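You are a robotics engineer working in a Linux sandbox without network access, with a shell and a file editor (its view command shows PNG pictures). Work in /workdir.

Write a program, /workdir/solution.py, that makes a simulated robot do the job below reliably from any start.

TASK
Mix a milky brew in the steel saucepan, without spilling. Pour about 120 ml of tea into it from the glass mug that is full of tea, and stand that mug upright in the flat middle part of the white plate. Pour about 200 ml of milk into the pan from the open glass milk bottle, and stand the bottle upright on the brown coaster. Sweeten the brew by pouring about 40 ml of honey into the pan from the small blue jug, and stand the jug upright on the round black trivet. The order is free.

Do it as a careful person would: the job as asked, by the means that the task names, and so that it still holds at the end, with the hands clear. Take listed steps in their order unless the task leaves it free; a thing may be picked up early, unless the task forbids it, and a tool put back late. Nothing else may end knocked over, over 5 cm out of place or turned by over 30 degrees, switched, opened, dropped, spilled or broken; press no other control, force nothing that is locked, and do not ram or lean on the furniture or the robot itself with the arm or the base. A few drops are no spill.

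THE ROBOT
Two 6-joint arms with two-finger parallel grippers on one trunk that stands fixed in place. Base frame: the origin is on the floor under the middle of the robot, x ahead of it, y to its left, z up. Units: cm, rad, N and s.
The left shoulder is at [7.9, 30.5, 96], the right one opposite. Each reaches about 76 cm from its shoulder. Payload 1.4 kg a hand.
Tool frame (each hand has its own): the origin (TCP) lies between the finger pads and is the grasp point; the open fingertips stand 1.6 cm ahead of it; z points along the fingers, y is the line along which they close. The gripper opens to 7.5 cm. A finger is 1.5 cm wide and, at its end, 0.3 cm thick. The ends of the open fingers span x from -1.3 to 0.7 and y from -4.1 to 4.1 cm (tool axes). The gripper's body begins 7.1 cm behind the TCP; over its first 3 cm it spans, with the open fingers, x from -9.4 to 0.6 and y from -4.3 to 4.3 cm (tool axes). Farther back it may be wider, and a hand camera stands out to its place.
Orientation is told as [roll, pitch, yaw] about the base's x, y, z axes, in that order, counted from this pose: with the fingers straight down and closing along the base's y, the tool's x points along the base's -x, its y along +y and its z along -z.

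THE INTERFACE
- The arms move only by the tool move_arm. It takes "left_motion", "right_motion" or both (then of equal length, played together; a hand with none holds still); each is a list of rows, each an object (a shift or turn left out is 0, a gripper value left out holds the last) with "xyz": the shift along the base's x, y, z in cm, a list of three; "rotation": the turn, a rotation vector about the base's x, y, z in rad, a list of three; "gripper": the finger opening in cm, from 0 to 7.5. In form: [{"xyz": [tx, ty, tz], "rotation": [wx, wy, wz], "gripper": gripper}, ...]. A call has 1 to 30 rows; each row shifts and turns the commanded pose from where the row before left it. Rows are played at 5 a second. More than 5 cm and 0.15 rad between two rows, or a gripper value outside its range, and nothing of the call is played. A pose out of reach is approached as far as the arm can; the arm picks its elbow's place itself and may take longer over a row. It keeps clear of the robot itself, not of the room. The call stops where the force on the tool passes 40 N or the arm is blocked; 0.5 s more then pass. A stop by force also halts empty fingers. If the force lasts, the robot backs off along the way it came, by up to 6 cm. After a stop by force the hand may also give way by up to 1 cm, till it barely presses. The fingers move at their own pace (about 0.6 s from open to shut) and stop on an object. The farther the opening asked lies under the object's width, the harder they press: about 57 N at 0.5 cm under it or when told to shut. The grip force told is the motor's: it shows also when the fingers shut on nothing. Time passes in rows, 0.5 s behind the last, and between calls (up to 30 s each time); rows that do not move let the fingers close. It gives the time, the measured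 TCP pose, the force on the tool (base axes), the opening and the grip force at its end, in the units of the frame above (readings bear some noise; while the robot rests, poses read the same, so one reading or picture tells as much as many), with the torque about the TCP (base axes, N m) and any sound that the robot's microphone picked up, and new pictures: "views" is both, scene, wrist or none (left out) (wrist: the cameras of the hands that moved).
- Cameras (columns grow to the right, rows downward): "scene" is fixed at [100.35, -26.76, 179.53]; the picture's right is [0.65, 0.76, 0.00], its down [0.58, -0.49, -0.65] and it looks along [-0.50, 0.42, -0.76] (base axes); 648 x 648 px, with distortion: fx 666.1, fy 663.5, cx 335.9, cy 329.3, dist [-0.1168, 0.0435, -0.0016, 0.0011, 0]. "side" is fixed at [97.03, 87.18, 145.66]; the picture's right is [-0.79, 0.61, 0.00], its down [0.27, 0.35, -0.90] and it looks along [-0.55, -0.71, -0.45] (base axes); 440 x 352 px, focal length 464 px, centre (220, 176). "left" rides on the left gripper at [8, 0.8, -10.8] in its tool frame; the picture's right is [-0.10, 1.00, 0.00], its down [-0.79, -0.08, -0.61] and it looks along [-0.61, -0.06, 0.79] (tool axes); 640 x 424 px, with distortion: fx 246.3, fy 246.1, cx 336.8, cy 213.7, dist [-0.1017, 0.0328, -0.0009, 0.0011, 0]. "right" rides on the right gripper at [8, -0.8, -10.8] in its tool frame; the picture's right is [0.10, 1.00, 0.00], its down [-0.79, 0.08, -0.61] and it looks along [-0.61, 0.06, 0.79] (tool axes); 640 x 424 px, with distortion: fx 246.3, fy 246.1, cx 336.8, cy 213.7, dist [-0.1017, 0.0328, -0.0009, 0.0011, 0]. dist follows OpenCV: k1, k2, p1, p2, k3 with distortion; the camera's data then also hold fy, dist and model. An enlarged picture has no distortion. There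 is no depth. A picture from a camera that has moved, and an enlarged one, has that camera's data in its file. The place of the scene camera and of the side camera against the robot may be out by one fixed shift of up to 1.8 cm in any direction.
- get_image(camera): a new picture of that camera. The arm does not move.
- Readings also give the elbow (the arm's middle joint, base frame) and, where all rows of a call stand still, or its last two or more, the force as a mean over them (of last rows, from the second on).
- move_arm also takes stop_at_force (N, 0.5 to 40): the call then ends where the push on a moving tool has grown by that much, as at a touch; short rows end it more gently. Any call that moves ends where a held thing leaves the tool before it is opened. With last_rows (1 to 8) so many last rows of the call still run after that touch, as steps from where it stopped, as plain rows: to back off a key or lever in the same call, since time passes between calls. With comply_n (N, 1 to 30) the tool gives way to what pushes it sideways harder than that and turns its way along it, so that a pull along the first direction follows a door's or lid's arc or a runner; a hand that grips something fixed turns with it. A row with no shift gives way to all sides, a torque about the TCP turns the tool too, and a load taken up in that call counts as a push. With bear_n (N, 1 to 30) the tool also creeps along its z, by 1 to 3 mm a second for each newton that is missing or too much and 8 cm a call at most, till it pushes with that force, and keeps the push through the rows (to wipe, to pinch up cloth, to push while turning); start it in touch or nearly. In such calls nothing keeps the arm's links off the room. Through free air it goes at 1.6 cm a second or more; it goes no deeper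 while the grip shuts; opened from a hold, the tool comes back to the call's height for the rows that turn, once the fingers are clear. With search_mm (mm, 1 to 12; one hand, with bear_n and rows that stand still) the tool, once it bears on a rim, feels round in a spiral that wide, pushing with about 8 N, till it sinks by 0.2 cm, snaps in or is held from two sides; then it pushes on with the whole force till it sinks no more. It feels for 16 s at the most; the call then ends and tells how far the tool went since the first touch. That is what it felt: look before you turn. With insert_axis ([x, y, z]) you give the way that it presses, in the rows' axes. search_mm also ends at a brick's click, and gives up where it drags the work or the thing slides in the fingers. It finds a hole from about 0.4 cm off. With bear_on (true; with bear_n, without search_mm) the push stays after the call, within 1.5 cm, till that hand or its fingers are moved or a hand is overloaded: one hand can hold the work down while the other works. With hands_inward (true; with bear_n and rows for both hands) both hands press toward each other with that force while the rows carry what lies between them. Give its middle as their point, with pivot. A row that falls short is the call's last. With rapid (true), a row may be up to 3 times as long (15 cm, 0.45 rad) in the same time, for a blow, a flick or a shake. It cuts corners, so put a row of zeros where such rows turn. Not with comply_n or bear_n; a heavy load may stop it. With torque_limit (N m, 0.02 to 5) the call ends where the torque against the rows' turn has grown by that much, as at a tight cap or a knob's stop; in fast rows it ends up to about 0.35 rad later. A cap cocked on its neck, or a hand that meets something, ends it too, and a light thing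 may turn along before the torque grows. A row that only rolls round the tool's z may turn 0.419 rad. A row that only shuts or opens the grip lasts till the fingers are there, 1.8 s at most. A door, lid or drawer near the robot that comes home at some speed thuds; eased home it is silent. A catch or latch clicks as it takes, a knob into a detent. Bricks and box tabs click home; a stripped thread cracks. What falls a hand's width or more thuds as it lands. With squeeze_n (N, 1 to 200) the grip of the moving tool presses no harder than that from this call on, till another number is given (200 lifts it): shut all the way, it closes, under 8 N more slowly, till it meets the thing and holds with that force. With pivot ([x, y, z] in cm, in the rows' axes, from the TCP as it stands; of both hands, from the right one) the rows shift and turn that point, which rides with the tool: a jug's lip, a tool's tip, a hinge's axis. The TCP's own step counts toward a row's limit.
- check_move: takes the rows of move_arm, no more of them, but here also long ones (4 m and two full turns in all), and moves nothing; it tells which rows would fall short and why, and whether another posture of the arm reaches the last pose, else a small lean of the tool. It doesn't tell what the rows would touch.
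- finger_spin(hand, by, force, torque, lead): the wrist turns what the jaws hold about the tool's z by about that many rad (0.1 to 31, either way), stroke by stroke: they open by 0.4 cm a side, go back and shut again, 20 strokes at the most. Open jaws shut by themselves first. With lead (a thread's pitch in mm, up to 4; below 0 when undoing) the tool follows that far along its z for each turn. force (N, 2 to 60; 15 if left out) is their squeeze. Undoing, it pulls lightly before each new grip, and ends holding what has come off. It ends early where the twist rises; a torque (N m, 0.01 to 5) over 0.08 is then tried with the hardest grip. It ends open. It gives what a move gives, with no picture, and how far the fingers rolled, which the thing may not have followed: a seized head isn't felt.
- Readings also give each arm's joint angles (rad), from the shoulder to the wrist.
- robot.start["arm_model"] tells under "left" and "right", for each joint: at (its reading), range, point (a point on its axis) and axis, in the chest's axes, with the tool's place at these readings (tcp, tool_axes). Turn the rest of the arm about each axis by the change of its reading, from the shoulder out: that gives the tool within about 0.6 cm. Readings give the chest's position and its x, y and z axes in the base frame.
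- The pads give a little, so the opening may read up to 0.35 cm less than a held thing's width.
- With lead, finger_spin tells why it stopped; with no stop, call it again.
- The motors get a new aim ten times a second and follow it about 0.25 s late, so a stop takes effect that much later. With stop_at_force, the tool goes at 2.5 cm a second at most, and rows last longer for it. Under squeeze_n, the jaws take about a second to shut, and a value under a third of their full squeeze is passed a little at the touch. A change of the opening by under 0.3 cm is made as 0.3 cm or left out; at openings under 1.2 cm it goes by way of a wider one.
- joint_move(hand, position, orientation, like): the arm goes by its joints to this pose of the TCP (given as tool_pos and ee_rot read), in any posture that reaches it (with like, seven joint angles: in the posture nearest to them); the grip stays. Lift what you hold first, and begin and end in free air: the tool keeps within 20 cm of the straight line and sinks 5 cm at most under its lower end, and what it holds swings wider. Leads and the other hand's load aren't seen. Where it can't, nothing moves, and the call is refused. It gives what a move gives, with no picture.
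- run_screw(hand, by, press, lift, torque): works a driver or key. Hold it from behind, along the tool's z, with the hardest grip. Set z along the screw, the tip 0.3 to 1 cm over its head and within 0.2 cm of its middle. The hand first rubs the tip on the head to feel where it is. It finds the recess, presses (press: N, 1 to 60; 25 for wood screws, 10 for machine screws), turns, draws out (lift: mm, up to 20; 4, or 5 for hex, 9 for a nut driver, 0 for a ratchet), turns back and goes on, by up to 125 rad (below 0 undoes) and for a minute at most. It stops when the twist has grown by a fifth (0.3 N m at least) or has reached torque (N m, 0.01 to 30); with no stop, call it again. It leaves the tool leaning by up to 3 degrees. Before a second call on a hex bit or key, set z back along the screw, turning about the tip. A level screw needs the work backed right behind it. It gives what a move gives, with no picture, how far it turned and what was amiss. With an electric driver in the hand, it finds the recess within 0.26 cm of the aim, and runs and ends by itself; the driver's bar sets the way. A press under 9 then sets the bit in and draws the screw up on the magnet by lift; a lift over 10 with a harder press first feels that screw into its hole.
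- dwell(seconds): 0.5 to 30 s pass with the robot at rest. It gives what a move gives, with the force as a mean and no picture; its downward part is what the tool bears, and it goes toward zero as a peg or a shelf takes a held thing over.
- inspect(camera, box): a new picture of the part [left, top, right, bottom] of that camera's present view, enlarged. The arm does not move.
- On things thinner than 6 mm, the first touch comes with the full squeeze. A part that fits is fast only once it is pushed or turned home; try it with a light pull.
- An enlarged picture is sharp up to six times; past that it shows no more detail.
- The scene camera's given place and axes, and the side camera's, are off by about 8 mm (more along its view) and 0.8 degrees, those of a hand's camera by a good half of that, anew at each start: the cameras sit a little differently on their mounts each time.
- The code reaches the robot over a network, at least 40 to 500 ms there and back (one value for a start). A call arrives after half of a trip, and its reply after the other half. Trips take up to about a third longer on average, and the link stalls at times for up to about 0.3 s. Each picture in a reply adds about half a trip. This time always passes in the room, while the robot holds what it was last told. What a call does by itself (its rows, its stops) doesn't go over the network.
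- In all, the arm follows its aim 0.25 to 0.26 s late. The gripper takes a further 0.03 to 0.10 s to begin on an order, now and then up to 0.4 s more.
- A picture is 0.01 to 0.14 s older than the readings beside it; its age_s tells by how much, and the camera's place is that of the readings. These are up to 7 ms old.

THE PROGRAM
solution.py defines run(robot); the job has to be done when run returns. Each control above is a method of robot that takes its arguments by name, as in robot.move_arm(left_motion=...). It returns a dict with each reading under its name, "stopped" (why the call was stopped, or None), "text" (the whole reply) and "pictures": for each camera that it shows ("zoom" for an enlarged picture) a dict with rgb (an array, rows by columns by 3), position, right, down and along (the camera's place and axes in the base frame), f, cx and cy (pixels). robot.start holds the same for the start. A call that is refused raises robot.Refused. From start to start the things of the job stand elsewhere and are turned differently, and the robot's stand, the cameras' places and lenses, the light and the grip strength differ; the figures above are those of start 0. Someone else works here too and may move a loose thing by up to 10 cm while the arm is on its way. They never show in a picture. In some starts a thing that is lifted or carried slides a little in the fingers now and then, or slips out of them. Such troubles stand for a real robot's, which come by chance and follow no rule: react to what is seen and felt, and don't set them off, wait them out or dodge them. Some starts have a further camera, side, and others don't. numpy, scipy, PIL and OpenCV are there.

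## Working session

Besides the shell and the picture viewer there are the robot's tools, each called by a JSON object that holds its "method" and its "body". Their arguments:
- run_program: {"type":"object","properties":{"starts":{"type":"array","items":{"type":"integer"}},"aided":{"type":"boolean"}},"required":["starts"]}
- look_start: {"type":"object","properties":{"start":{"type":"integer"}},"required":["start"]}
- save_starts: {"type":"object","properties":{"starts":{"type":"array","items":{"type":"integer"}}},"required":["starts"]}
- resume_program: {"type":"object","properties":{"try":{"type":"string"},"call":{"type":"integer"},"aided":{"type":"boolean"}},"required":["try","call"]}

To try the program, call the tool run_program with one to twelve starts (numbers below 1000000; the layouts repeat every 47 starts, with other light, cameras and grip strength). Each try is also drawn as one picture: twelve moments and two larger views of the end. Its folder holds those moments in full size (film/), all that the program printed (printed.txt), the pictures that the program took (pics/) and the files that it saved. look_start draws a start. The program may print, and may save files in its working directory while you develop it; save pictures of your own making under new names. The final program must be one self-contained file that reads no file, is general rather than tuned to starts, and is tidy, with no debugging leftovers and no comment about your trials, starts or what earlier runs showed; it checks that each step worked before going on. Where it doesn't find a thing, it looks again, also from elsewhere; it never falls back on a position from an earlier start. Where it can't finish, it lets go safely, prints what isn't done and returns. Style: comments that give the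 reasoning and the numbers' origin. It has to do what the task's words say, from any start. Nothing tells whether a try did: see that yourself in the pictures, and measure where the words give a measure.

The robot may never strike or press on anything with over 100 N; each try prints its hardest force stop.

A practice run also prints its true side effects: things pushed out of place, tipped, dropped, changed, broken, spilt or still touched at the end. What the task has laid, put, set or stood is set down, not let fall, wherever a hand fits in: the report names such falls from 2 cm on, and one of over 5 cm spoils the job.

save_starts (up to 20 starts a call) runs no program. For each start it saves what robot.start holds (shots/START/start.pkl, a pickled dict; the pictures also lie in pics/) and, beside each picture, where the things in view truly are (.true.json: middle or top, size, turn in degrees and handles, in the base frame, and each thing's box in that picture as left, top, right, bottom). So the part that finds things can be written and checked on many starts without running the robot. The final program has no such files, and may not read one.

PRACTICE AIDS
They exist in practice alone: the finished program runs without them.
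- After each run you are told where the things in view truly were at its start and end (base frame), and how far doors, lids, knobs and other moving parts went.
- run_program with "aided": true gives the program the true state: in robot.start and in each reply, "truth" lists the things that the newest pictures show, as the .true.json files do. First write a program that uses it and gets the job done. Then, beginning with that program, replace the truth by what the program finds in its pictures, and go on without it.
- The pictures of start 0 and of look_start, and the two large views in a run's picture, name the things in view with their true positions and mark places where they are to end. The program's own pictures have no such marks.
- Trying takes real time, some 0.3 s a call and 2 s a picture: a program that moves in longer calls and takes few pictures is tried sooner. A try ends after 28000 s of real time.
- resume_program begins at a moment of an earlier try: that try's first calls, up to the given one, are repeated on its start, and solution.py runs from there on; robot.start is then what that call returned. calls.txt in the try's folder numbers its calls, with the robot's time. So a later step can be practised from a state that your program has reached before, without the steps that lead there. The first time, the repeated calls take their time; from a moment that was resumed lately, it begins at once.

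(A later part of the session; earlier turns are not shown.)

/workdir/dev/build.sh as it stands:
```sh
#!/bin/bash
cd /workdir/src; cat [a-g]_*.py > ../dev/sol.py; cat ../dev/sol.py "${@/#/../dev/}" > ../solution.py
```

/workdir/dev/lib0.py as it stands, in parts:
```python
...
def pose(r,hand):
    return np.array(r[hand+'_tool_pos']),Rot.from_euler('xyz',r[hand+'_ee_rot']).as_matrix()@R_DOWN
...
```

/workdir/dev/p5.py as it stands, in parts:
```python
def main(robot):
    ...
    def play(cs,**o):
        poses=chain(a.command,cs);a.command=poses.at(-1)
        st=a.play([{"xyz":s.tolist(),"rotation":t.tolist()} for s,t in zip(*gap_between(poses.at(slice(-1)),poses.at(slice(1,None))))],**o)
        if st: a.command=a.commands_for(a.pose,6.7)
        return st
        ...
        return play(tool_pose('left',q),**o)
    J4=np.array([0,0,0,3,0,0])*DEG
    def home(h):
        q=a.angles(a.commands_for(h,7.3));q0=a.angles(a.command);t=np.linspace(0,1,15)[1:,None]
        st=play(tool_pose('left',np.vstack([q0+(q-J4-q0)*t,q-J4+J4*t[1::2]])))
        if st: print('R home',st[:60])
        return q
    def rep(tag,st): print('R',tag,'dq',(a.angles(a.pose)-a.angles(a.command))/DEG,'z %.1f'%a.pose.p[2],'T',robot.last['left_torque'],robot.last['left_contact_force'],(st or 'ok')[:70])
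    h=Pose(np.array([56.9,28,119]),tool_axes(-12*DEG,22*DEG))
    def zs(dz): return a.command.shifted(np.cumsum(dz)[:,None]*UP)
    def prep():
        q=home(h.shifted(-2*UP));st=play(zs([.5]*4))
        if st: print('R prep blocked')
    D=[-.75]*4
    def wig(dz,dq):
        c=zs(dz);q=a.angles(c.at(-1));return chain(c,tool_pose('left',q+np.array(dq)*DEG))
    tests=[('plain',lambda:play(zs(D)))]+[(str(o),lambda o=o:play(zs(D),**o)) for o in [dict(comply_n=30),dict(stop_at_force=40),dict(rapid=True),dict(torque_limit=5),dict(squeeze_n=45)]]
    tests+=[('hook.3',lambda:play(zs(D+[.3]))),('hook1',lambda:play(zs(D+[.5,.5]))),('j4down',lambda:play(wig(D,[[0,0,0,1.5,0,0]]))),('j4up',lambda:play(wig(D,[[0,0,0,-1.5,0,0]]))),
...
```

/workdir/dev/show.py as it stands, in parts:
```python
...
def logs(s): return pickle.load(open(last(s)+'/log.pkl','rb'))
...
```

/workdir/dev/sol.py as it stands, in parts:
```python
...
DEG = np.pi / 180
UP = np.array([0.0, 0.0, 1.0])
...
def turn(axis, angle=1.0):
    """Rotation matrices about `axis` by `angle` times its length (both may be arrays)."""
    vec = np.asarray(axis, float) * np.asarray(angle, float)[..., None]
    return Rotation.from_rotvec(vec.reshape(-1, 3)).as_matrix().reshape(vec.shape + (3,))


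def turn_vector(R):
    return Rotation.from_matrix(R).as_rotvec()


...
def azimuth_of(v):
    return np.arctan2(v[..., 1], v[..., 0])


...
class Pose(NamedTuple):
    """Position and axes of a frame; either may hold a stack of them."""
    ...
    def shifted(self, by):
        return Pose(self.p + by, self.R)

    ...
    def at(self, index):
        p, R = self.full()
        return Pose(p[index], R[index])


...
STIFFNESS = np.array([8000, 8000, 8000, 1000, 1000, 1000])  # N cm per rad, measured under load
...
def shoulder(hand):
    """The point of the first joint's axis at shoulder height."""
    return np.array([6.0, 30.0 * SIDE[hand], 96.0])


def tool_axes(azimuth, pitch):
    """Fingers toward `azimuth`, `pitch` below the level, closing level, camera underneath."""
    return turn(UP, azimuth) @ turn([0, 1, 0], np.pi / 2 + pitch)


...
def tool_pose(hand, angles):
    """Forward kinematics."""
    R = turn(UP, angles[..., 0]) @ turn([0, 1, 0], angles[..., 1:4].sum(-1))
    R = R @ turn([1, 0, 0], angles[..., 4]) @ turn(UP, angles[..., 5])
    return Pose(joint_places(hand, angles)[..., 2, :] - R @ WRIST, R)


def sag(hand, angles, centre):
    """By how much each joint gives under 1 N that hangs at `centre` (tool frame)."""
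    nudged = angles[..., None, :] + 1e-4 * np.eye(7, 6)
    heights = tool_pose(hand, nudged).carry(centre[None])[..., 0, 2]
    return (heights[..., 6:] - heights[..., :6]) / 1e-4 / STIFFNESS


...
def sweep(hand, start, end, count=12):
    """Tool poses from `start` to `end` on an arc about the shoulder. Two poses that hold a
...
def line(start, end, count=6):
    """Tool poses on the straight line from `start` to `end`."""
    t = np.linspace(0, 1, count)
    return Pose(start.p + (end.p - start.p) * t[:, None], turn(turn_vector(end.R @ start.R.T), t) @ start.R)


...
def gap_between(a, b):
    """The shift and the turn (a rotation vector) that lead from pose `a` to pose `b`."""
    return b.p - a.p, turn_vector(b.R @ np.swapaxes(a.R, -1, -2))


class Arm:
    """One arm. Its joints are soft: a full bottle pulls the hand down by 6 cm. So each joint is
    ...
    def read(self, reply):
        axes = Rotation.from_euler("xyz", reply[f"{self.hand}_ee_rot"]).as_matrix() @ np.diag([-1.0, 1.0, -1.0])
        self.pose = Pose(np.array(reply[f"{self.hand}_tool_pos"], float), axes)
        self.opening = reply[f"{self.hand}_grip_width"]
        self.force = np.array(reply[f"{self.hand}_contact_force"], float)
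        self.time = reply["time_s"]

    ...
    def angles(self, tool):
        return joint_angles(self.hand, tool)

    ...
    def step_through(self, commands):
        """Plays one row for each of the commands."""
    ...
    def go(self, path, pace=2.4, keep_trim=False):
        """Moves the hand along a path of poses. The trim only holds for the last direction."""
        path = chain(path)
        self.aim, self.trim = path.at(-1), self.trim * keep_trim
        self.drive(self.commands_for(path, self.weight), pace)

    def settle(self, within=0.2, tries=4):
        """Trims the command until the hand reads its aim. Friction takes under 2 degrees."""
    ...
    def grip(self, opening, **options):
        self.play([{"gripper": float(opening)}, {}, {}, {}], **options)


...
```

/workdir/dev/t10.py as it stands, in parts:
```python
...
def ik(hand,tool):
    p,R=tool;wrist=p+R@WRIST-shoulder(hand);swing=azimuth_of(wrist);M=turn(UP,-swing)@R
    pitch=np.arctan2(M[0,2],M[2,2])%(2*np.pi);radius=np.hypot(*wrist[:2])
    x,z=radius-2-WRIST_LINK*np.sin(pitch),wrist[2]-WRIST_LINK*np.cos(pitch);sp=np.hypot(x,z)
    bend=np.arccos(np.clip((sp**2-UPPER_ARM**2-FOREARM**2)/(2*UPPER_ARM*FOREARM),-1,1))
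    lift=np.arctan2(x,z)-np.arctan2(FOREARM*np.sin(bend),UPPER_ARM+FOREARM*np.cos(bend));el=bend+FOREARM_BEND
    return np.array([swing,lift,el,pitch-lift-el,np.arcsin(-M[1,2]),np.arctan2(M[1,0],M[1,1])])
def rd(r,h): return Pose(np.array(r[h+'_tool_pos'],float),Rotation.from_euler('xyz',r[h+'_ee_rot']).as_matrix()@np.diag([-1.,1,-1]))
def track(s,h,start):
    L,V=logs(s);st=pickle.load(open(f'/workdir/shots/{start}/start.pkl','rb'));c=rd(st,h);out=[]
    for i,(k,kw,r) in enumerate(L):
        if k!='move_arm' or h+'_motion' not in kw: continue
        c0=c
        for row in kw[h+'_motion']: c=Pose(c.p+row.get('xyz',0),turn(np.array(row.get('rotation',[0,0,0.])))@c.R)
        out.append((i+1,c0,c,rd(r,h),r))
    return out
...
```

```bash
cd /workdir/dev; grep "^R" ../runs/015_start7/out.txt | sed 's/ T \[[^]]*\]//' | cut -c1-120
```

```text
R plain dq [-0.03  3.18  2.32  8.57 -0.36 -0.25] z 116.0 [8.4, 0.4, -1.3] ok
R {'comply_n': 30} dq [ 0.02  3.36  1.73  9.26 -0.46 -0.13] z 116.0 [6.6, -0.1, -2.9] ok
R {'stop_at_force': 40} dq [-0.1   3.28  1.83  8.84 -0.44 -0.15] z 116.2 [10.7, 0.4, -0.2] ok
R {'rapid': True} dq [ 0.04  3.38  2.04  9.06 -0.42 -0.2 ] z 115.9 [8.4, 0.9, -2.4] ok
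R {'torque_limit': 5} dq [-0.09  3.6   0.79  9.98 -0.31 -0.27] z 116.3 [10.9, 0.5, 0.0] ok
R {'squeeze_n': 45} dq [ 0.12  4.21  0.38 10.08 -0.27 -0.39] z 116.1 [7.1, -1.1, -3.0] ok
R hook.3 dq [ 0.09  3.42  1.47  9.65 -0.21 -0.47] z 116.4 [4.4, -0.5, -5.4] ok
R hook1 dq [ 0.11  3.37  1.04  9.66 -0.34 -0.51] z 117.5 [-2.5, -1.2, -10.5] ok
R j4down dq [ 0.01  3.8   0.34  9.72 -0.31 -0.58] z 116.1 [1.5, 0.7, -6.0] ok
R j4up dq [ 0.11  3.8   0.33 10.61 -0.42 -0.52] z 116.8 [0.1, -0.8, -8.7] ok
R y dq [-0.11  2.27  1.11  9.41 -0.88 -0.74] z 120.5 [1.6, -1.2, -5.7] ok
R x+ dq [ 0.42  3.41 -0.6  10.22  0.05 -0.39] z 120.3 [-8.3, -0.5, -14.8] ok
R x- dq [ 0.06  4.07 -1.06 10.83 -0.37 -0.55] z 120.2 [9.4, 2.0, 0.8] ok
R plain dq [ 0.16  4.24 -1.14 11.94 -0.54 -0.58] z 116.6 [7.0, 0.2, -1.0] ok
R {'comply_n': 30} dq [ 0.14  4.23 -0.8  11.31 -0.64 -0.71] z 116.5 [7.8, 0.6, -2.2] ok
R {'stop_at_force': 40} dq [ 0.06  4.45 -1.31 11.73 -0.49 -0.72] z 116.6 [7.4, 0.7, -2.9] ok
R {'rapid': True} dq [ 0.11  4.67 -1.74 11.99 -0.53 -0.89] z 116.7 [10.6, 0.0, 0.2] ok
R {'torque_limit': 5} dq [ 0.25  4.32 -1.29 11.72 -0.51 -0.82] z 116.7 [10.9, -0.4, 0.9] ok
R {'squeeze_n': 45} dq [ 0.25  4.87 -2.22 12.23 -0.4  -0.84] z 116.8 [7.3, 0.8, -2.2] ok
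R hook.3 dq [ 0.15  4.86 -2.06 12.65 -0.37 -1.  ] z 116.8 [3.5, 0.4, -6.2] ok
R hook1 dq [ 0.14  4.49 -1.3  11.58 -0.25 -0.97] z 117.6 [-2.9, 0.0, -10.2] ok
R j4down dq [ 0.14  5.61 -3.66 12.12 -0.3  -1.12] z 116.8 [4.8, 0.1, -3.6] ok
R j4up dq [ 0.24  5.44 -3.37 13.55 -0.33 -1.08] z 117.2 [-1.2, 0.2, -8.8] ok
R y dq [-0.11  4.3  -3.66 12.93 -0.99 -1.28] z 121.1 [-6.3, -1.5, -14.4] ok
R x+ dq [ 0.38  4.8  -4.44 13.18 -0.21 -0.87] z 120.8 [-8.8, 0.4, -15.1] ok
R x- dq [ 0.16  5.35 -4.26 13.38 -0.43 -1.07] z 120.7 [6.3, 0.9, -0.7] ok
R plain dq [ 0.26  5.5  -4.2  13.87 -0.24 -1.05] z 117.2 [7.4, 0.5, -1.2] ok
R {'comply_n': 30} dq [ 0.34  5.33 -4.04 13.76 -0.2  -1.1 ] z 117.2 [8.2, 0.3, -0.4] ok
R {'stop_at_force': 40} dq [ 0.34  5.65 -4.65 14.39 -0.25 -1.18] z 117.2 [7.4, -1.1, -1.7] ok
R {'rapid': True} dq [ 0.18  5.78 -4.68 14.04 -0.32 -1.35] z 117.2 [7.7, 1.0, -0.1] ok
R {'torque_limit': 5} dq [ 0.16  5.77 -5.2  14.87 -0.29 -1.36] z 117.3 [11.6, 0.7, 1.5] ok
R {'squeeze_n': 45} dq [ 0.26  5.91 -5.41 14.92 -0.3  -1.36] z 117.4 [6.9, -0.1, -1.2] ok
R hook.3 dq [ 0.42  5.9  -5.02 14.81  0.09 -1.44] z 117.4 [4.4, 0.5, -5.0] ok
R hook1 dq [ 0.36  5.26 -5.65 14.83 -0.13 -1.54] z 119.1 [-5.3, -0.5, -12.0] ok
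R j4down dq [ 0.45  6.22 -6.44 14.86 -0.12 -1.46] z 117.4 [5.2, 0.1, -4.2] ok
R j4up dq [ 0.33  6.26 -6.29 15.73 -0.27 -1.59] z 118.0 [-0.2, 0.5, -7.1] ok
R y dq [ 0.23  6.29 -8.34 16.   -0.64 -1.68] z 121.7 [-10.9, -2.7, -18.4] ok
R x+ dq [ 0.51  7.1  -9.7  16.52 -0.09 -1.48] z 121.3 [-13.5, -0.4, -17.8] ok
R x- dq [ 0.49  6.7  -7.88 16.31 -0.24 -1.59] z 121.2 [10.5, 0.5, 3.5] ok
```

```bash
cd /workdir/dev; head -c 700 ../runs/015_start7/calls.txt; echo; python3 - <<'E'
from t10 import *
def jac(h,q):
    T=tool_pose(h,q+1e-5*np.eye(7,6));s,t=gap_between(T.at(6),T.at(slice(6)));return np.c_[s,t]/1e-5
for s,rng in(('0',list(range(1,24,3))+list(range(30,120,7))),('012_start7',range(20,31,2))):
  for i,c0,c,m,r in track(s,'left',int(s[-1])):
    if i in rng:
        q=ik('left',m);w=np.r_[r['left_contact_force'],100*np.array(r['left_torque'])]
        e=jac('left',q)@w/STIFFNESS/DEG;d=(q-ik('left',c))/DEG
        print(i,d,e,d-e,'| q',(q-np.delete(r['left_joint angles'],2)*[1,1,1,1,1,1])/DEG if i<3 else '')
E
```

```text
1 2.6 s move_arm
2 6.2 s move_arm
3 8.9 s move_arm
4 12.3 s move_arm
5 12.5 s get_image
6 20.9 s move_arm
7 22.3 s move_arm
8 22.5 s get_image
9 26.5 s move_arm
10 26.7 s get_image
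11 28.8 s move_arm
12 30.3 s move_arm
13 30.5 s get_image
14 32.8 s move_arm
15 34.3 s move_arm
16 35.8 s move_arm
17 36.0 s get_image
18 38.3 s move_arm
19 39.8 s move_arm
20 39.9 s get_image
21 41.6 s move_arm
22 43.1 s move_arm
23 44.6 s move_arm
24 46.5 s move_arm
25 46.6 s get_image
26 49.7 s move_arm
27 52.1 s move_arm
28 52.3 s get_image
29 58.4 s move_arm
30 59.9 s move_arm
31 64.8 s move_arm
32 66.3 s move_arm
33 67.7 s move_arm
34 72.6 s move_arm
35 74.1 s move_arm
36 75.6 s move_arm
37 80.5 s move_arm
3
1 [ 0.08  0.46  0.11 -0.11 -0.07  0.13] [ 0.09  0.34  1.    3.41 -0.14 -0.05] [-0.01  0.12 -0.9  -3.52  0.07  0.19] | q [ 29.97  -0.03  -0.04   0.02 -90.67  31.  ]
7 [ 0.17  0.49  0.07  0.4  -0.02  0.14] [ 0.13  0.08  0.02  0.06 -0.71  0.38] [ 0.03  0.41  0.05  0.34  0.69 -0.24] | q 
13 [-0.15 -0.39 -0.11 -0.02 -0.11 -0.22] [ 0.3  -0.05  0.22  1.08 -0.97  0.12] [-0.45 -0.34 -0.33 -1.1   0.86 -0.34] | q 
16 [-0.26 -0.64  0.99 -0.63 -0.2  -0.33] [-0.43  0.17  1.1   5.16  0.62 -0.39] [ 0.17 -0.81 -0.11 -5.79 -0.82  0.05] | q 
19 [-0.15 -0.04 -0.43  0.12 -0.23 -0.41] [ 0.09 -0.11 -0.08 -0.26 -0.15 -0.14] [-0.24  0.08 -0.35  0.39 -0.09 -0.28] | q 
22 [-0.06 -0.55  0.24 -0.1   0.02  0.09] [-0.07  0.23  1.02  5.02 -0.38  0.1 ] [ 0.01 -0.78 -0.78 -5.12  0.41 -0.01] | q 
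30 [-0.19  2.2   1.95  6.11  0.54 -0.28] [ 0.09  2.1   2.55 10.14 -0.15  0.2 ] [-0.28  0.1  -0.6  -4.02  0.7  -0.48] | q 
37 [ 0.24  3.57  2.5   8.58  0.28 -0.06] [-0.25  3.44  2.88  9.52  0.96 -0.31] [ 0.49  0.13 -0.37 -0.94 -0.68  0.25] | q 
44 [-0.04  2.78  2.04  8.35  0.2  -0.  ] [-0.21  2.66  2.2   7.03  0.76 -0.19] [ 0.17  0.12 -0.16  1.32 -0.55  0.18] | q 
51 [-0.29  2.62  1.24  8.62 -0.13 -0.2 ] [-0.44  1.87  1.26  3.07  1.48 -0.11] [ 0.15  0.75 -0.02  5.55 -1.61 -0.09] | q 
58 [-0.51  2.48  1.72  8.34 -0.21 -0.05] [-0.33  2.19  1.97  7.07  0.77 -0.15] [-0.18  0.29 -0.25  1.27 -0.99  0.09] | q 
65 [-0.36  2.79  1.99  8.39 -0.13 -0.19] [-0.11  3.14  3.19 12.6   0.33 -0.24] [-0.24 -0.35 -1.19 -4.21 -0.46  0.05] | q 
72 [-0.56  3.5   1.64  8.94 -0.15 -0.22] [-0.14  2.62  2.24  7.7   0.69  0.17] [-0.42  0.89 -0.59  1.25 -0.84 -0.39] | q 
79 [-0.74  2.33  1.55  8.61 -0.46  0.02] [-0.01  2.7   3.15 13.72 -0.11  0.06] [-0.73 -0.38 -1.6  -5.11 -0.35 -0.04] | q 
86 [-0.61  1.38  1.81  9.55 -0.39  0.  ] [-0.09  1.81  2.67 10.63  0.23 -0.01] [-0.52 -0.43 -0.86 -1.09 -0.62  0.01] | q 
93 [-0.38  0.03  0.43 -0.58 -0.31  0.24] [ 0.04  0.34  0.26  0.97  0.   -0.26] [-0.42 -0.3   0.17 -1.55 -0.31  0.5 ] | q 
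100 [-0.42  0.11 -1.1  -0.03 -0.38 -0.3 ] [ 0.17 -0.13 -0.15 -0.71 -0.38  0.17] [-0.59  0.24 -0.95  0.68 -0.   -0.47] | q 
107 [-0.72 -0.3   0.24  0.42 -0.49 -0.35] [-0.47  0.35  1.09  6.94  1.02 -0.17] [-0.26 -0.66 -0.86 -6.52 -1.51 -0.19] | q 
114 [-0.53  0.62 -0.38 -0.06 -0.49 -0.23] [-0.14  0.48  0.55  2.34  0.41  0.02] [-0.39  0.15 -0.93 -2.4  -0.9  -0.25] | q 
22 [-0.   -0.27  0.45 -0.62  0.02 -0.17] [-0.1  -0.2   0.16  0.46  0.35 -0.08] [ 0.09 -0.06  0.29 -1.07 -0.34 -0.09] | q 
24 [ 0.06 -0.1   0.15 -0.51 -0.04 -0.29] [-0.04 -0.18  0.09  0.02  0.22 -0.45] [ 0.1   0.08  0.05 -0.54 -0.26  0.16] | q 
26 [-0.01  1.81  1.44  6.93 -0.14 -0.03] [-0.28  1.42  1.21  5.4   0.84  0.07] [ 0.27  0.39  0.23  1.53 -0.98 -0.1 ] | q 
30 [ 0.12  1.65  3.71  8.58  0.03 -0.01] [ 0.24  2.8   3.63 15.42 -0.78  0.35] [-0.12 -1.15  0.08 -6.84  0.81 -0.35] | q 
```

```bash
cd /workdir/dev; python3 - <<'E'
s=open('p5.py').read()
s=s[:s.index("    h=Pose(np.array([56.9,28,119])")]+'''    def zs(dz): return a.command.shifted(np.cumsum(dz)[:,None]*UP)
    for pitch in (24,18,12,6,18,12):
      for p in ([56.9,18.5,119],[56.9,30,119],[63,30,114]):
        h=Pose(np.array(p,float),tool_axes(azimuth_of(np.array(p)-shoulder('left')),pitch*DEG))
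        q=home(h.shifted(-2*UP));st=play(zs([.5]*4))
        if st: print('R prep blocked')
        c=a.command;st=play(zs([-.75]*4));rep(f'{pitch} {p} cmdpitch {-np.arcsin(c.R[2,2])/DEG:.0f}',st)
'''
open('p5.py','w').write(s)
E
./build.sh spy.py p5.py
```

```text
(no output)
```

{"method": "resume_program", "body": {"try": "012_start7", "call": 30}}

```text
start 7: the program ran to its end; ended at 206 s after 54 calls; force stops 0; side effects: milk is still touched; picture: runs/016_start7/film.png
truly, at the start (base frame, cm): glass mug middle [51.1, -4.1, 96.1], turned -135.0 degrees; steel saucepan middle [57.0, 6.0, 96.2], turned -90.0 degrees; white plate top [46.7, -27.4, 90.8], turned 69.0 degrees; glass milk bottle middle [50.8, 46.6, 99.4], turned 129.0 degrees; coaster top [50.2, 33.4, 90.6], turned -13.0 degrees; milk jug middle [41.6, 12.8, 95.0], turned 80.0 degrees; trivet top [70.0, -8.0, 91.8], turned -90.0 degrees; white plate middle [46.7, -27.4, 91.0], turned 69.0 degrees; coaster middle [50.2, 33.4, 90.3], turned -13.0 degrees; teaspoon middle [45.0, -50.0, 90.7], turned 0.0 degrees; top drawer unit drawer middle [59.1, 15.0, 77.9], slid to 0.0 (shut 0.0, open 47.5); tea cupboard drawer middle [59.2, -47.5, 77.9], slid to 0.0 (shut 0.0, open 47.5); tea strainer middle [66.5, -35.0, 92.4], turned 82.0 degrees; second drawer unit drawer middle [59.1, 15.0, 63.5], slid to 0.0 (shut 0.0, open 47.5)
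truly, at the end (base frame, cm): glass mug middle [51.1, -4.1, 96.1], turned -135.0 degrees; steel saucepan middle [56.8, 2.9, 96.2], turned -90.0 degrees; white plate top [46.7, -27.4, 90.8], turned 69.0 degrees; glass milk bottle middle [60.0, 29.9, 101.5], turned 109.0 degrees; coaster top [50.2, 33.4, 90.6], turned -13.0 degrees; milk jug middle [41.6, 12.8, 95.0], turned 80.0 degrees; trivet top [70.0, -8.0, 91.8], turned -90.0 degrees; coaster middle [50.2, 33.4, 90.3], turned -13.0 degrees; wooden spoon middle [78.0, 46.5, 90.8], turned 2.0 degrees; cooktop plus key middle [67.8, 57.6, 95.8], slid to -0.0 (shut 0.0, open 0.2); dried flower middle [87.7, 22.3, 90.6], turned -90.0 degrees; cooktop minus key middle [67.8, 62.7, 95.8], slid to -0.0 (shut 0.0, open 0.2); teaspoon middle [45.0, -50.0, 90.7], turned 0.0 degrees; dried flower middle [94.6, 22.8, 90.6], turned -90.0 degrees; trivet middle [70.0, -8.0, 90.9], turned -90.0 degrees; white plate middle [46.7, -27.4, 91.0], turned 69.0 degrees
truly, parts that move: top drawer unit drawer slides from 0 (shut) to 475 (open) mm: 0 at the start, 0 to 0 on the way, 0 at the end; tea cupboard drawer slides from 0 (shut) to 475 (open) mm: 0 at the start, 0 to 0 on the way, 0 at the end; second drawer unit drawer slides from 0 (shut) to 475 (open) mm: 0 at the start, 0 to 0 on the way, 0 at the end; cooktop plus key slides from 0 (shut) to 2 (open) mm: -0 at the start, -0 to -0 on the way, -0 at the end; cooktop minus key slides from 0 (shut) to 2 (open) mm: -0 at the start, -0 to -0 on the way, -0 at the end
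```

```bash
cd /workdir/dev; grep "^R" ../runs/016_start7/out.txt | sed 's/ T \[[^]]*\]//' | cut -c1-150
```

```text
R 24 [56.9, 18.5, 119] cmdpitch 9 dq [-0.12  3.11  2.26  8.8   0.06 -0.1 ] z 116.1 [11.6, -4.6, 0.3] ok
R 24 [56.9, 30, 119] cmdpitch 9 dq [-0.12  2.8   2.81  8.1  -0.07  0.04] z 116.1 [11.1, -0.9, 1.0] ok
R 24 [63, 30, 114] cmdpitch 9 dq [-0.14  4.16  1.36  9.65 -0.13 -0.06] z 110.7 [8.6, -1.0, -2.3] ok
R 18 [56.9, 18.5, 119] cmdpitch 3 dq [ 0.19  3.99  1.54 10.24  0.02 -0.03] z 115.6 [6.7, -1.7, -2.6] ok
R 18 [56.9, 30, 119] cmdpitch 3 dq [-0.12  3.46  1.97  9.75 -0.23 -0.07] z 115.9 [11.1, -0.8, -0.4] ok
R 18 [63, 30, 114] cmdpitch 2 dq [-0.03  3.48  2.15  9.74 -0.03 -0.05] z 111.0 [7.7, -0.7, -3.6] ok
R 12 [56.9, 18.5, 119] cmdpitch -4 dq [ 0.11  3.89  1.75 10.32 -0.11 -0.17] z 115.7 [7.4, -1.3, -3.7] ok
R home stopped in row 21 (left hand): the arm was blocked; the comm
R 12 [56.9, 30, 119] cmdpitch 10 dq [0.02 3.28 2.15 9.15 0.14 0.01] z 108.9 [4.3, 1.4, -4.2] ok
R 12 [63, 30, 114] cmdpitch -4 dq [-0.    2.68  2.29  8.7  -0.01 -0.  ] z 104.2 [-0.2, -0.6, -6.6] stopped in row 4 (left hand): the arm was blocked; 
R home stopped in row 21 (left hand): the arm was blocked; the comm
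R 6 [56.9, 18.5, 119] cmdpitch 5 dq [-0.05  2.47  1.85  7.66  0.07  0.03] z 109.6 [5.2, -0.8, -1.3] ok
R 6 [56.9, 30, 119] cmdpitch -10 dq [ 0.    2.39  2.32  8.94 -0.01  0.  ] z 107.5 [0.5, -0.2, -6.5] stopped in row 4 (left hand): the arm was blocked;
R 6 [63, 30, 114] cmdpitch -10 dq [ 0.    2.67  2.31  9.06 -0.   -0.  ] z 103.7 [1.1, 0.7, -6.9] stopped in row 4 (left hand): the arm was blocked; th
R 18 [56.9, 18.5, 119] cmdpitch 3 dq [0.15 3.51 2.86 8.82 0.13 0.04] z 115.5 [6.5, -1.0, -3.0] ok
R 18 [56.9, 30, 119] cmdpitch 3 dq [0.12 3.49 2.46 9.18 0.16 0.12] z 115.7 [6.4, -0.6, -3.6] ok
R 18 [63, 30, 114] cmdpitch 2 dq [0.08 3.33 2.68 8.72 0.24 0.06] z 111.1 [6.0, -0.8, -3.0] ok
R 12 [56.9, 18.5, 119] cmdpitch -4 dq [ 0.    2.49  2.32  8.91  0.   -0.  ] z 110.4 [-0.2, 0.0, -4.1] stopped in row 4 (left hand): the arm was blocke
R 12 [56.9, 30, 119] cmdpitch -4 dq [-0.    2.38  2.26  8.36 -0.01  0.  ] z 106.9 [0.9, -0.4, -6.6] stopped in row 4 (left hand): the arm was blocked;
R 12 [63, 30, 114] cmdpitch -4 dq [ 0.    2.68  2.29  8.68  0.01 -0.  ] z 103.9 [-0.1, -0.8, -6.7] stopped in row 4 (left hand): the arm was blocked; 
```

```bash
cd /workdir/dev; cat > p6.py <<'E'
def main(robot):
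    a=Arm(robot,'left');a.grip(0)
    for pitch,mode in [(42,'j4'),(42,'z'),(42,'j2'),(70,'z'),(42,'j4')]:
        top=Pose(np.array([46.,24,100]),tool_axes(-8*DEG,pitch*DEG))
        a.go(sweep('left',a.aim,top));a.go(top.shifted(-8*UP),1);a.settle()
        for k in range(22):
            q=a.angles(a.command);d=dict(j4=[0,0,0,1,0,0],j2=[0,1,0,0,0,0]).get(mode)
            c=tool_pose('left',q+np.array(d)*DEG*np.array([[.5],[1]])) if d else a.command.shifted(np.array([[-.3],[-.6]])*UP)
            try: a.step_through(c)
            except Trouble as e: print('R',pitch,mode,'STOP',str(e)[26:90]);break
            last=('dq',(a.angles(a.pose)-a.angles(a.command))/DEG,'dp',a.pose.p-a.command.p,'F',a.force)
        print('R',pitch,mode,k,*last)
        a.aim=a.pose;a.go(line(a.pose,top))
E
./build.sh spy.py p6.py
```

```text
(no output)
```

{"method": "resume_program", "body": {"try": "012_start7", "call": 7}}

```text
start 7: the program ran to its end; ended at 162 s after 105 calls; force stops 3, the hardest at 43 N; side effects: none; picture: runs/017_start7/film.png
truly, at the start (base frame, cm): glass mug middle [51.1, -4.1, 96.1], turned -135.0 degrees; steel saucepan middle [57.0, 6.0, 96.2], turned -90.0 degrees; white plate top [46.7, -27.4, 90.8], turned 69.0 degrees; glass milk bottle middle [50.8, 46.6, 99.4], turned 129.0 degrees; coaster top [50.2, 33.4, 90.6], turned -13.0 degrees; milk jug middle [41.6, 12.8, 95.0], turned 80.0 degrees; trivet top [70.0, -8.0, 91.8], turned -90.0 degrees; white plate middle [46.7, -27.4, 91.0], turned 69.0 degrees; coaster middle [50.2, 33.4, 90.3], turned -13.0 degrees; teaspoon middle [45.0, -50.0, 90.7], turned 0.0 degrees; top drawer unit drawer middle [59.1, 15.0, 77.9], slid to 0.0 (shut 0.0, open 47.5);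 tea cupboard drawer middle [59.2, -47.5, 77.9], slid to 0.0 (shut 0.0, open 47.5); tea strainer middle [66.5, -35.0, 92.4], turned 82.0 degrees; second drawer unit drawer middle [59.1, 15.0, 63.5], slid to 0.0 (shut 0.0, open 47.5)
truly, at the end (base frame, cm): glass mug middle [51.1, -4.1, 96.1], turned -135.0 degrees; steel saucepan middle [57.6, 5.3, 96.2], turned -94.0 degrees; white plate top [46.7, -27.4, 90.8], turned 69.0 degrees; glass milk bottle middle [50.8, 46.6, 99.4], turned 129.0 degrees; coaster top [50.2, 33.4, 90.6], turned -13.0 degrees; milk jug middle [41.6, 12.8, 95.0], turned 80.0 degrees; trivet top [70.0, -8.0, 91.8], turned -90.0 degrees; coaster middle [50.2, 33.4, 90.3], turned -13.0 degrees; top drawer unit drawer middle [59.1, 15.0, 77.9], slid to 0.0 (shut 0.0, open 47.5); teaspoon middle [45.0, -50.0, 90.7], turned 0.0 degrees; second drawer unit drawer middle [59.1, 15.0, 63.5], slid to 0.0 (shut 0.0, open 47.5); cooktop plus key middle [67.8, 57.6, 95.8], slid to -0.0 (shut 0.0, open 0.2); trivet middle [70.0, -8.0, 90.9], turned -90.0 degrees; wooden spoon middle [78.0, 46.5, 90.8], turned 2.0 degrees; white plate middle [46.7, -27.4, 91.0], turned 69.0 degrees; dried flower middle [87.7, 22.3, 90.6], turned -90.0 degrees
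truly, parts that move: top drawer unit drawer slides from 0 (shut) to 475 (open) mm: 0 at the start, 0 to 0 on the way, 0 at the end; tea cupboard drawer slides from 0 (shut) to 475 (open) mm: 0 at the start, 0 to 0 on the way, 0 at the end; second drawer unit drawer slides from 0 (shut) to 475 (open) mm: 0 at the start, 0 to 0 on the way, 0 at the end; cooktop plus key slides from 0 (shut) to 2 (open) mm: -0 at the start, -0 to -0 on the way, -0 at the end
```

```bash
cd /workdir/dev; grep "^R" ../runs/017_start7/out.txt | cut -c1-170
```

```text
R 42 j4 21 dq [ -0.02  -1.93  -1.7  -10.57   0.05  -0.27] dp [ 5.32 -0.86  3.72] F [ 5.2 -1.3  3.3]
R 42 z STOP stopped in row 2 (left hand): the force on the tool passed its l
R 42 z 9 dq [-0.01 -5.08 -1.13 -2.07  0.09 -0.38] dp [ 1.98 -0.36  4.79] F [-16.6   1.9  21.2]
R 42 j2 STOP stopped in row 2 (left hand): the force on the tool passed its l
R 42 j2 10 dq [-0.04 -6.96 -2.21  3.28 -0.01  0.04] dp [ 1.07 -0.18  5.19] F [-24.2   3.6  26.9]
R 70 z STOP stopped in row 2 (left hand): the force on the tool passed its l
R 70 z 16 dq [ 0.07 -8.38 -5.23  4.5   0.37 -0.08] dp [ 2.59 -0.45  8.02] F [-13.4   2.2  35.5]
R 42 j4 21 dq [ -0.15   0.32  -0.71 -10.69  -0.49   0.12] dp [ 4.53 -0.63  1.96] F [2.5 0.5 3.6]
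```

```bash
cd /workdir/dev; cat > p6.py <<'E'
def main(robot):
    a=Arm(robot,'left');a.grip(0)
    for pitch,az in [(38,-8),(62,-8),(38,40),(50,-8)]:
        top=Pose(np.array([46.,24,100]),tool_axes(az*DEG,pitch*DEG))
        a.go(sweep('left',a.aim,top));a.go(top.shifted(-9*UP),1)
        q=a.angles(a.command);s=sag('left',q,np.array([0.5,0,1.5]));step=.45/np.abs(s/DEG).max()
        for k in range(1,40):
            F=4+k*step
            try: a.step_through(tool_pose('left',q+s*np.array([[F-step/2 if k>1 else F/2],[F]])))
            except Trouble as e: print('R',pitch,'STOP',str(e)[26:90]);break
            last=('F %.1f'%F,'dq',(a.angles(a.pose)-a.angles(a.command))/DEG,'dp %.2f'%np.linalg.norm(a.pose.p-a.command.p),'rot %.1f'%(np.linalg.norm(turn_vector(a.pose.R@a.command.R.T))/DEG),a.force)
        print('R',pitch,k,*last)
        a.aim=a.pose;a.go(line(a.pose,top))
E
./build.sh spy.py p6.py
```

```text
(no output)
```

{"method": "resume_program", "body": {"try": "012_start7", "call": 7}}

```text
start 7: the program ran to its end; ended at 195 s after 137 calls; force stops 0; side effects: none; picture: runs/018_start7/film.png
truly, at the start (base frame, cm): glass mug middle [51.1, -4.1, 96.1], turned -135.0 degrees; steel saucepan middle [57.0, 6.0, 96.2], turned -90.0 degrees; white plate top [46.7, -27.4, 90.8], turned 69.0 degrees; glass milk bottle middle [50.8, 46.6, 99.4], turned 129.0 degrees; coaster top [50.2, 33.4, 90.6], turned -13.0 degrees; milk jug middle [41.6, 12.8, 95.0], turned 80.0 degrees; trivet top [70.0, -8.0, 91.8], turned -90.0 degrees; white plate middle [46.7, -27.4, 91.0], turned 69.0 degrees; coaster middle [50.2, 33.4, 90.3], turned -13.0 degrees; teaspoon middle [45.0, -50.0, 90.7], turned 0.0 degrees; top drawer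 unit drawer middle [59.1, 15.0, 77.9], slid to 0.0 (shut 0.0, open 47.5); tea cupboard drawer middle [59.2, -47.5, 77.9], slid to 0.0 (shut 0.0, open 47.5); tea strainer middle [66.5, -35.0, 92.4], turned 82.0 degrees; second drawer unit drawer middle [59.1, 15.0, 63.5], slid to 0.0 (shut 0.0, open 47.5)
truly, at the end (base frame, cm): glass mug middle [51.1, -4.1, 96.1], turned -135.0 degrees; steel saucepan middle [58.9, 4.2, 96.2], turned -103.0 degrees; white plate top [46.7, -27.4, 90.8], turned 69.0 degrees; glass milk bottle middle [50.8, 46.6, 99.4], turned 129.0 degrees; coaster top [50.2, 33.4, 90.6], turned -13.0 degrees; milk jug middle [41.2, 12.2, 95.0], turned 84.0 degrees; trivet top [70.0, -8.0, 91.8], turned -90.0 degrees; coaster middle [50.2, 33.4, 90.3], turned -13.0 degrees; top drawer unit drawer middle [59.1, 15.0, 77.9], slid to 0.0 (shut 0.0, open 47.5); dried flower middle [87.7, 22.3, 90.6], turned -90.0 degrees; trivet middle [70.0, -8.0, 90.9], turned -90.0 degrees; wooden spoon middle [78.0, 46.5, 90.8], turned 2.0 degrees; teaspoon middle [45.0, -50.0, 90.7], turned 0.0 degrees; cooktop plus key middle [67.8, 57.6, 95.8], slid to -0.0 (shut 0.0, open 0.2); dried flower middle [94.6, 22.8, 90.6], turned -90.0 degrees; white plate middle [46.7, -27.4, 91.0], turned 69.0 degrees
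truly, parts that move: top drawer unit drawer slides from 0 (shut) to 475 (open) mm: 0 at the start, 0 to 0 on the way, 0 at the end; tea cupboard drawer slides from 0 (shut) to 475 (open) mm: 0 at the start, 0 to 0 on the way, 0 at the end; second drawer unit drawer slides from 0 (shut) to 475 (open) mm: 0 at the start, 0 to 0 on the way, 0 at the end; cooktop plus key slides from 0 (shut) to 2 (open) mm: -0 at the start, -0 to -0 on the way, -0 at the end
```

```bash
cd /workdir/dev; grep "^R" ../runs/018_start7/out.txt | cut -c1-170
```

```text
R 38 STOP stopped in row 2 (left hand): the arm was blocked (hand on somet
R 38 24 F 14.6 dq [ -0.12  -4.68  -3.23 -13.6   -0.14  -0.39] dp 10.80 rot 21.5 [-0.2 -0.4 13.4]
R 62 STOP stopped in row 2 (left hand): the arm was blocked (hand on somet
R 62 28 F 31.7 dq [ -0.09  -8.38  -7.39 -10.32   0.12   0.07] dp 12.87 rot 26.1 [-4.2  1.4 36.4]
R 38 STOP stopped in row 2 (left hand): the arm was blocked (hand on somet
R 38 33 F 31.3 dq [  0.61  -8.64  -6.44 -13.76 -13.64   0.18] dp 14.87 rot 31.8 [-3.8  0.2 36.9]
R 50 39 F 28.2 dq [ -1.    -7.87  -8.62 -17.78  -1.     1.15] dp 17.22 rot 34.3 [ 3.  -0.3  3.2]
```

```bash
cd /workdir/runs; for r in 013 014 015 016; do echo $r $(grep -o " w [0-9.]*" ${r}_start7/out.txt | uniq -c | awk '{printf "%s x%s; ",$3,$1}'); done; grep -h "blocked" 018_start7/out.txt | head -1 | cut -c60-330; cd ../dev; python3 show.py 012_start7,012_start0 "take|hold" 6 320
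```

```text
013 6.61 x17; 6.46 x10; 6.42 x6; 6.19 x4; 5.97 x12; 5.81 x3; 5.78 x23; 5.74 x12; 5.47 x49;
014 6.61 x24; 6.31 x12;
015 6.61 x69; 6.46 x48;
016 6.61 x21; 6.42 x6; 6.35 x14; 6.08 x4; 5.93 x9;
3] w 0.0 45.0 stopped in row 2 (left hand): the arm was blocked (hand on something outside); the commanded pose is now the measured one stops so far: 1 stopped in row 2 (left hand): the arm was blocked (hand on something outside); the commanded pose is now the measured o
```

View /workdir/viz/m.png

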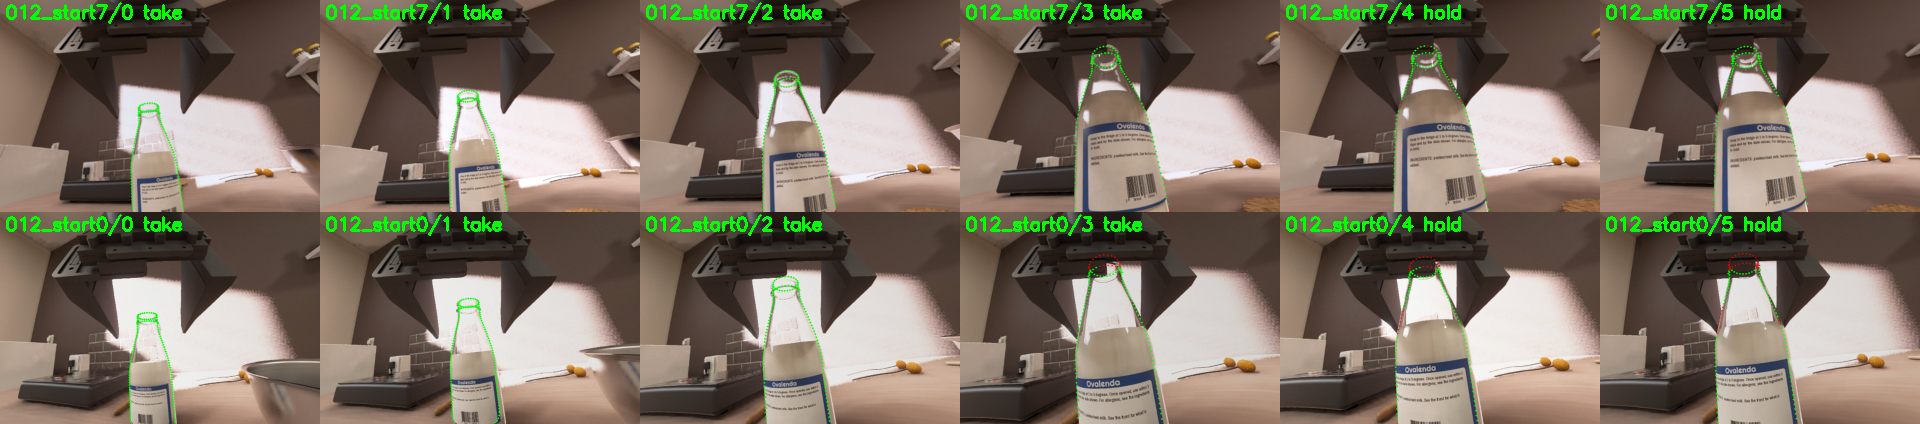

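```bash
cd /workdir/dev; python3 - <<'E'
from t10 import *
L,V=logs('015_start7')
calls=[(kw['left_motion'],r) for k,kw,r in L if k=='move_arm']
for name,f in [('none',lambda v:v),('r2',lambda v:np.round(v,2)),('r1',lambda v:np.round(v,1)),('r3',lambda v:np.round(v,3))]:
    p=np.zeros(3);o=[]
    for i,(rows,r) in enumerate(calls):
        p=p+sum(f(np.array(x['xyz'])) for x in rows)
        if i%39 in(2,):o.append(np.array(r['left_tool_pos'])-p)
    print(name,np.array(o).ravel())
p=np.zeros(3);R=np.eye(3)
for i,(rows,r) in enumerate(calls[:45]):
    p=p+sum(np.array(x['xyz']) for x in rows)
    for x in rows: R=turn(np.array(x['rotation']))@R
    if i%3==1: print(i,np.array(r['left_tool_pos'])-p,turn_vector(rd(r,'left').R@R.T@rd(calls[1][1],'left').R.T)/DEG,r['time_s'])
E
```

```text
none [ 57.01  18.28 115.62  56.97  18.48 116.19  57.23  18.45 116.79]
r2 [ 57.    18.28 115.59  56.86  18.45 115.65  57.02  18.39 115.74]
r1 [ 57.19  18.09 115.8   63.65  17.89 118.97  70.41  17.46 122.17]
r3 [ 57.01  18.28 115.62  56.97  18.42 116.17  57.23  18.33 116.76]
1 [ 56.87  18.3  116.55] [ 2.06 -9.11  5.11] 66.3
4 [ 56.83  18.33 116.57] [ 2.22 -8.73  5.2 ] 74.1
7 [ 57.01  18.34 116.64] [ 2.17 -9.02  5.09] 82.0
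10 [ 56.77  18.41 116.52] [ 2.14 -8.83  5.16] 90.4
13 [ 56.79  18.23 116.71] [ 2.03 -8.45  5.02] 98.4
16 [ 56.95  18.26 116.71] [ 1.9  -8.65  5.11] 106.5
19 [ 56.85  18.35 116.81] [ 1.87 -8.75  5.29] 114.3
22 [ 57.01  18.37 117.01] [ 1.84 -8.39  5.36] 122.4
25 [ 56.98  18.32 116.99] [ 1.75 -8.43  5.27] 130.6
28 [ 56.94  18.41 117.08] [ 1.84 -8.39  5.36] 138.7
31 [ 56.91  18.37 116.9 ] [ 1.77 -8.38  5.2 ] 146.7
34 [ 56.97  18.5  117.22] [ 1.85 -8.51  5.24] 154.7
37 [ 56.92  18.46 117.24] [ 1.75 -8.49  5.27] 162.5
40 [ 56.79  18.45 117.33] [ 1.86 -8.1   5.48] 170.3
43 [ 56.87  18.43 117.14] [ 1.76 -8.19  5.56] 178.2
```

```bash
cd /workdir/dev; python3 - <<'E'
from t10 import *
L,V=logs('015_start7')
calls=[(kw['left_motion'],r) for k,kw,r in L if k=='move_arm']
for d in (9,4,3):
    R=np.eye(3);o=[]
    for i,(rows,r) in enumerate(calls):
        for x in rows: R=turn(np.round(x['rotation'],d))@R
        if i%39==2:o.append(turn_vector(rd(r,'left').R@rd(calls[2][1],'left').R.T@R.T)/DEG)
    print(d,np.array(o).ravel())
E
```

```text
9 [-6.17 -8.45  1.97 -6.37 -7.43  2.53 -6.91 -7.22  2.57]
4 [-6.15 -8.46  1.97 -6.26 -7.85  2.56 -6.7  -8.04  2.63]
3 [-6.27 -8.41  1.9  -6.57 -2.18  2.17 -7.2   3.24  1.87]
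```

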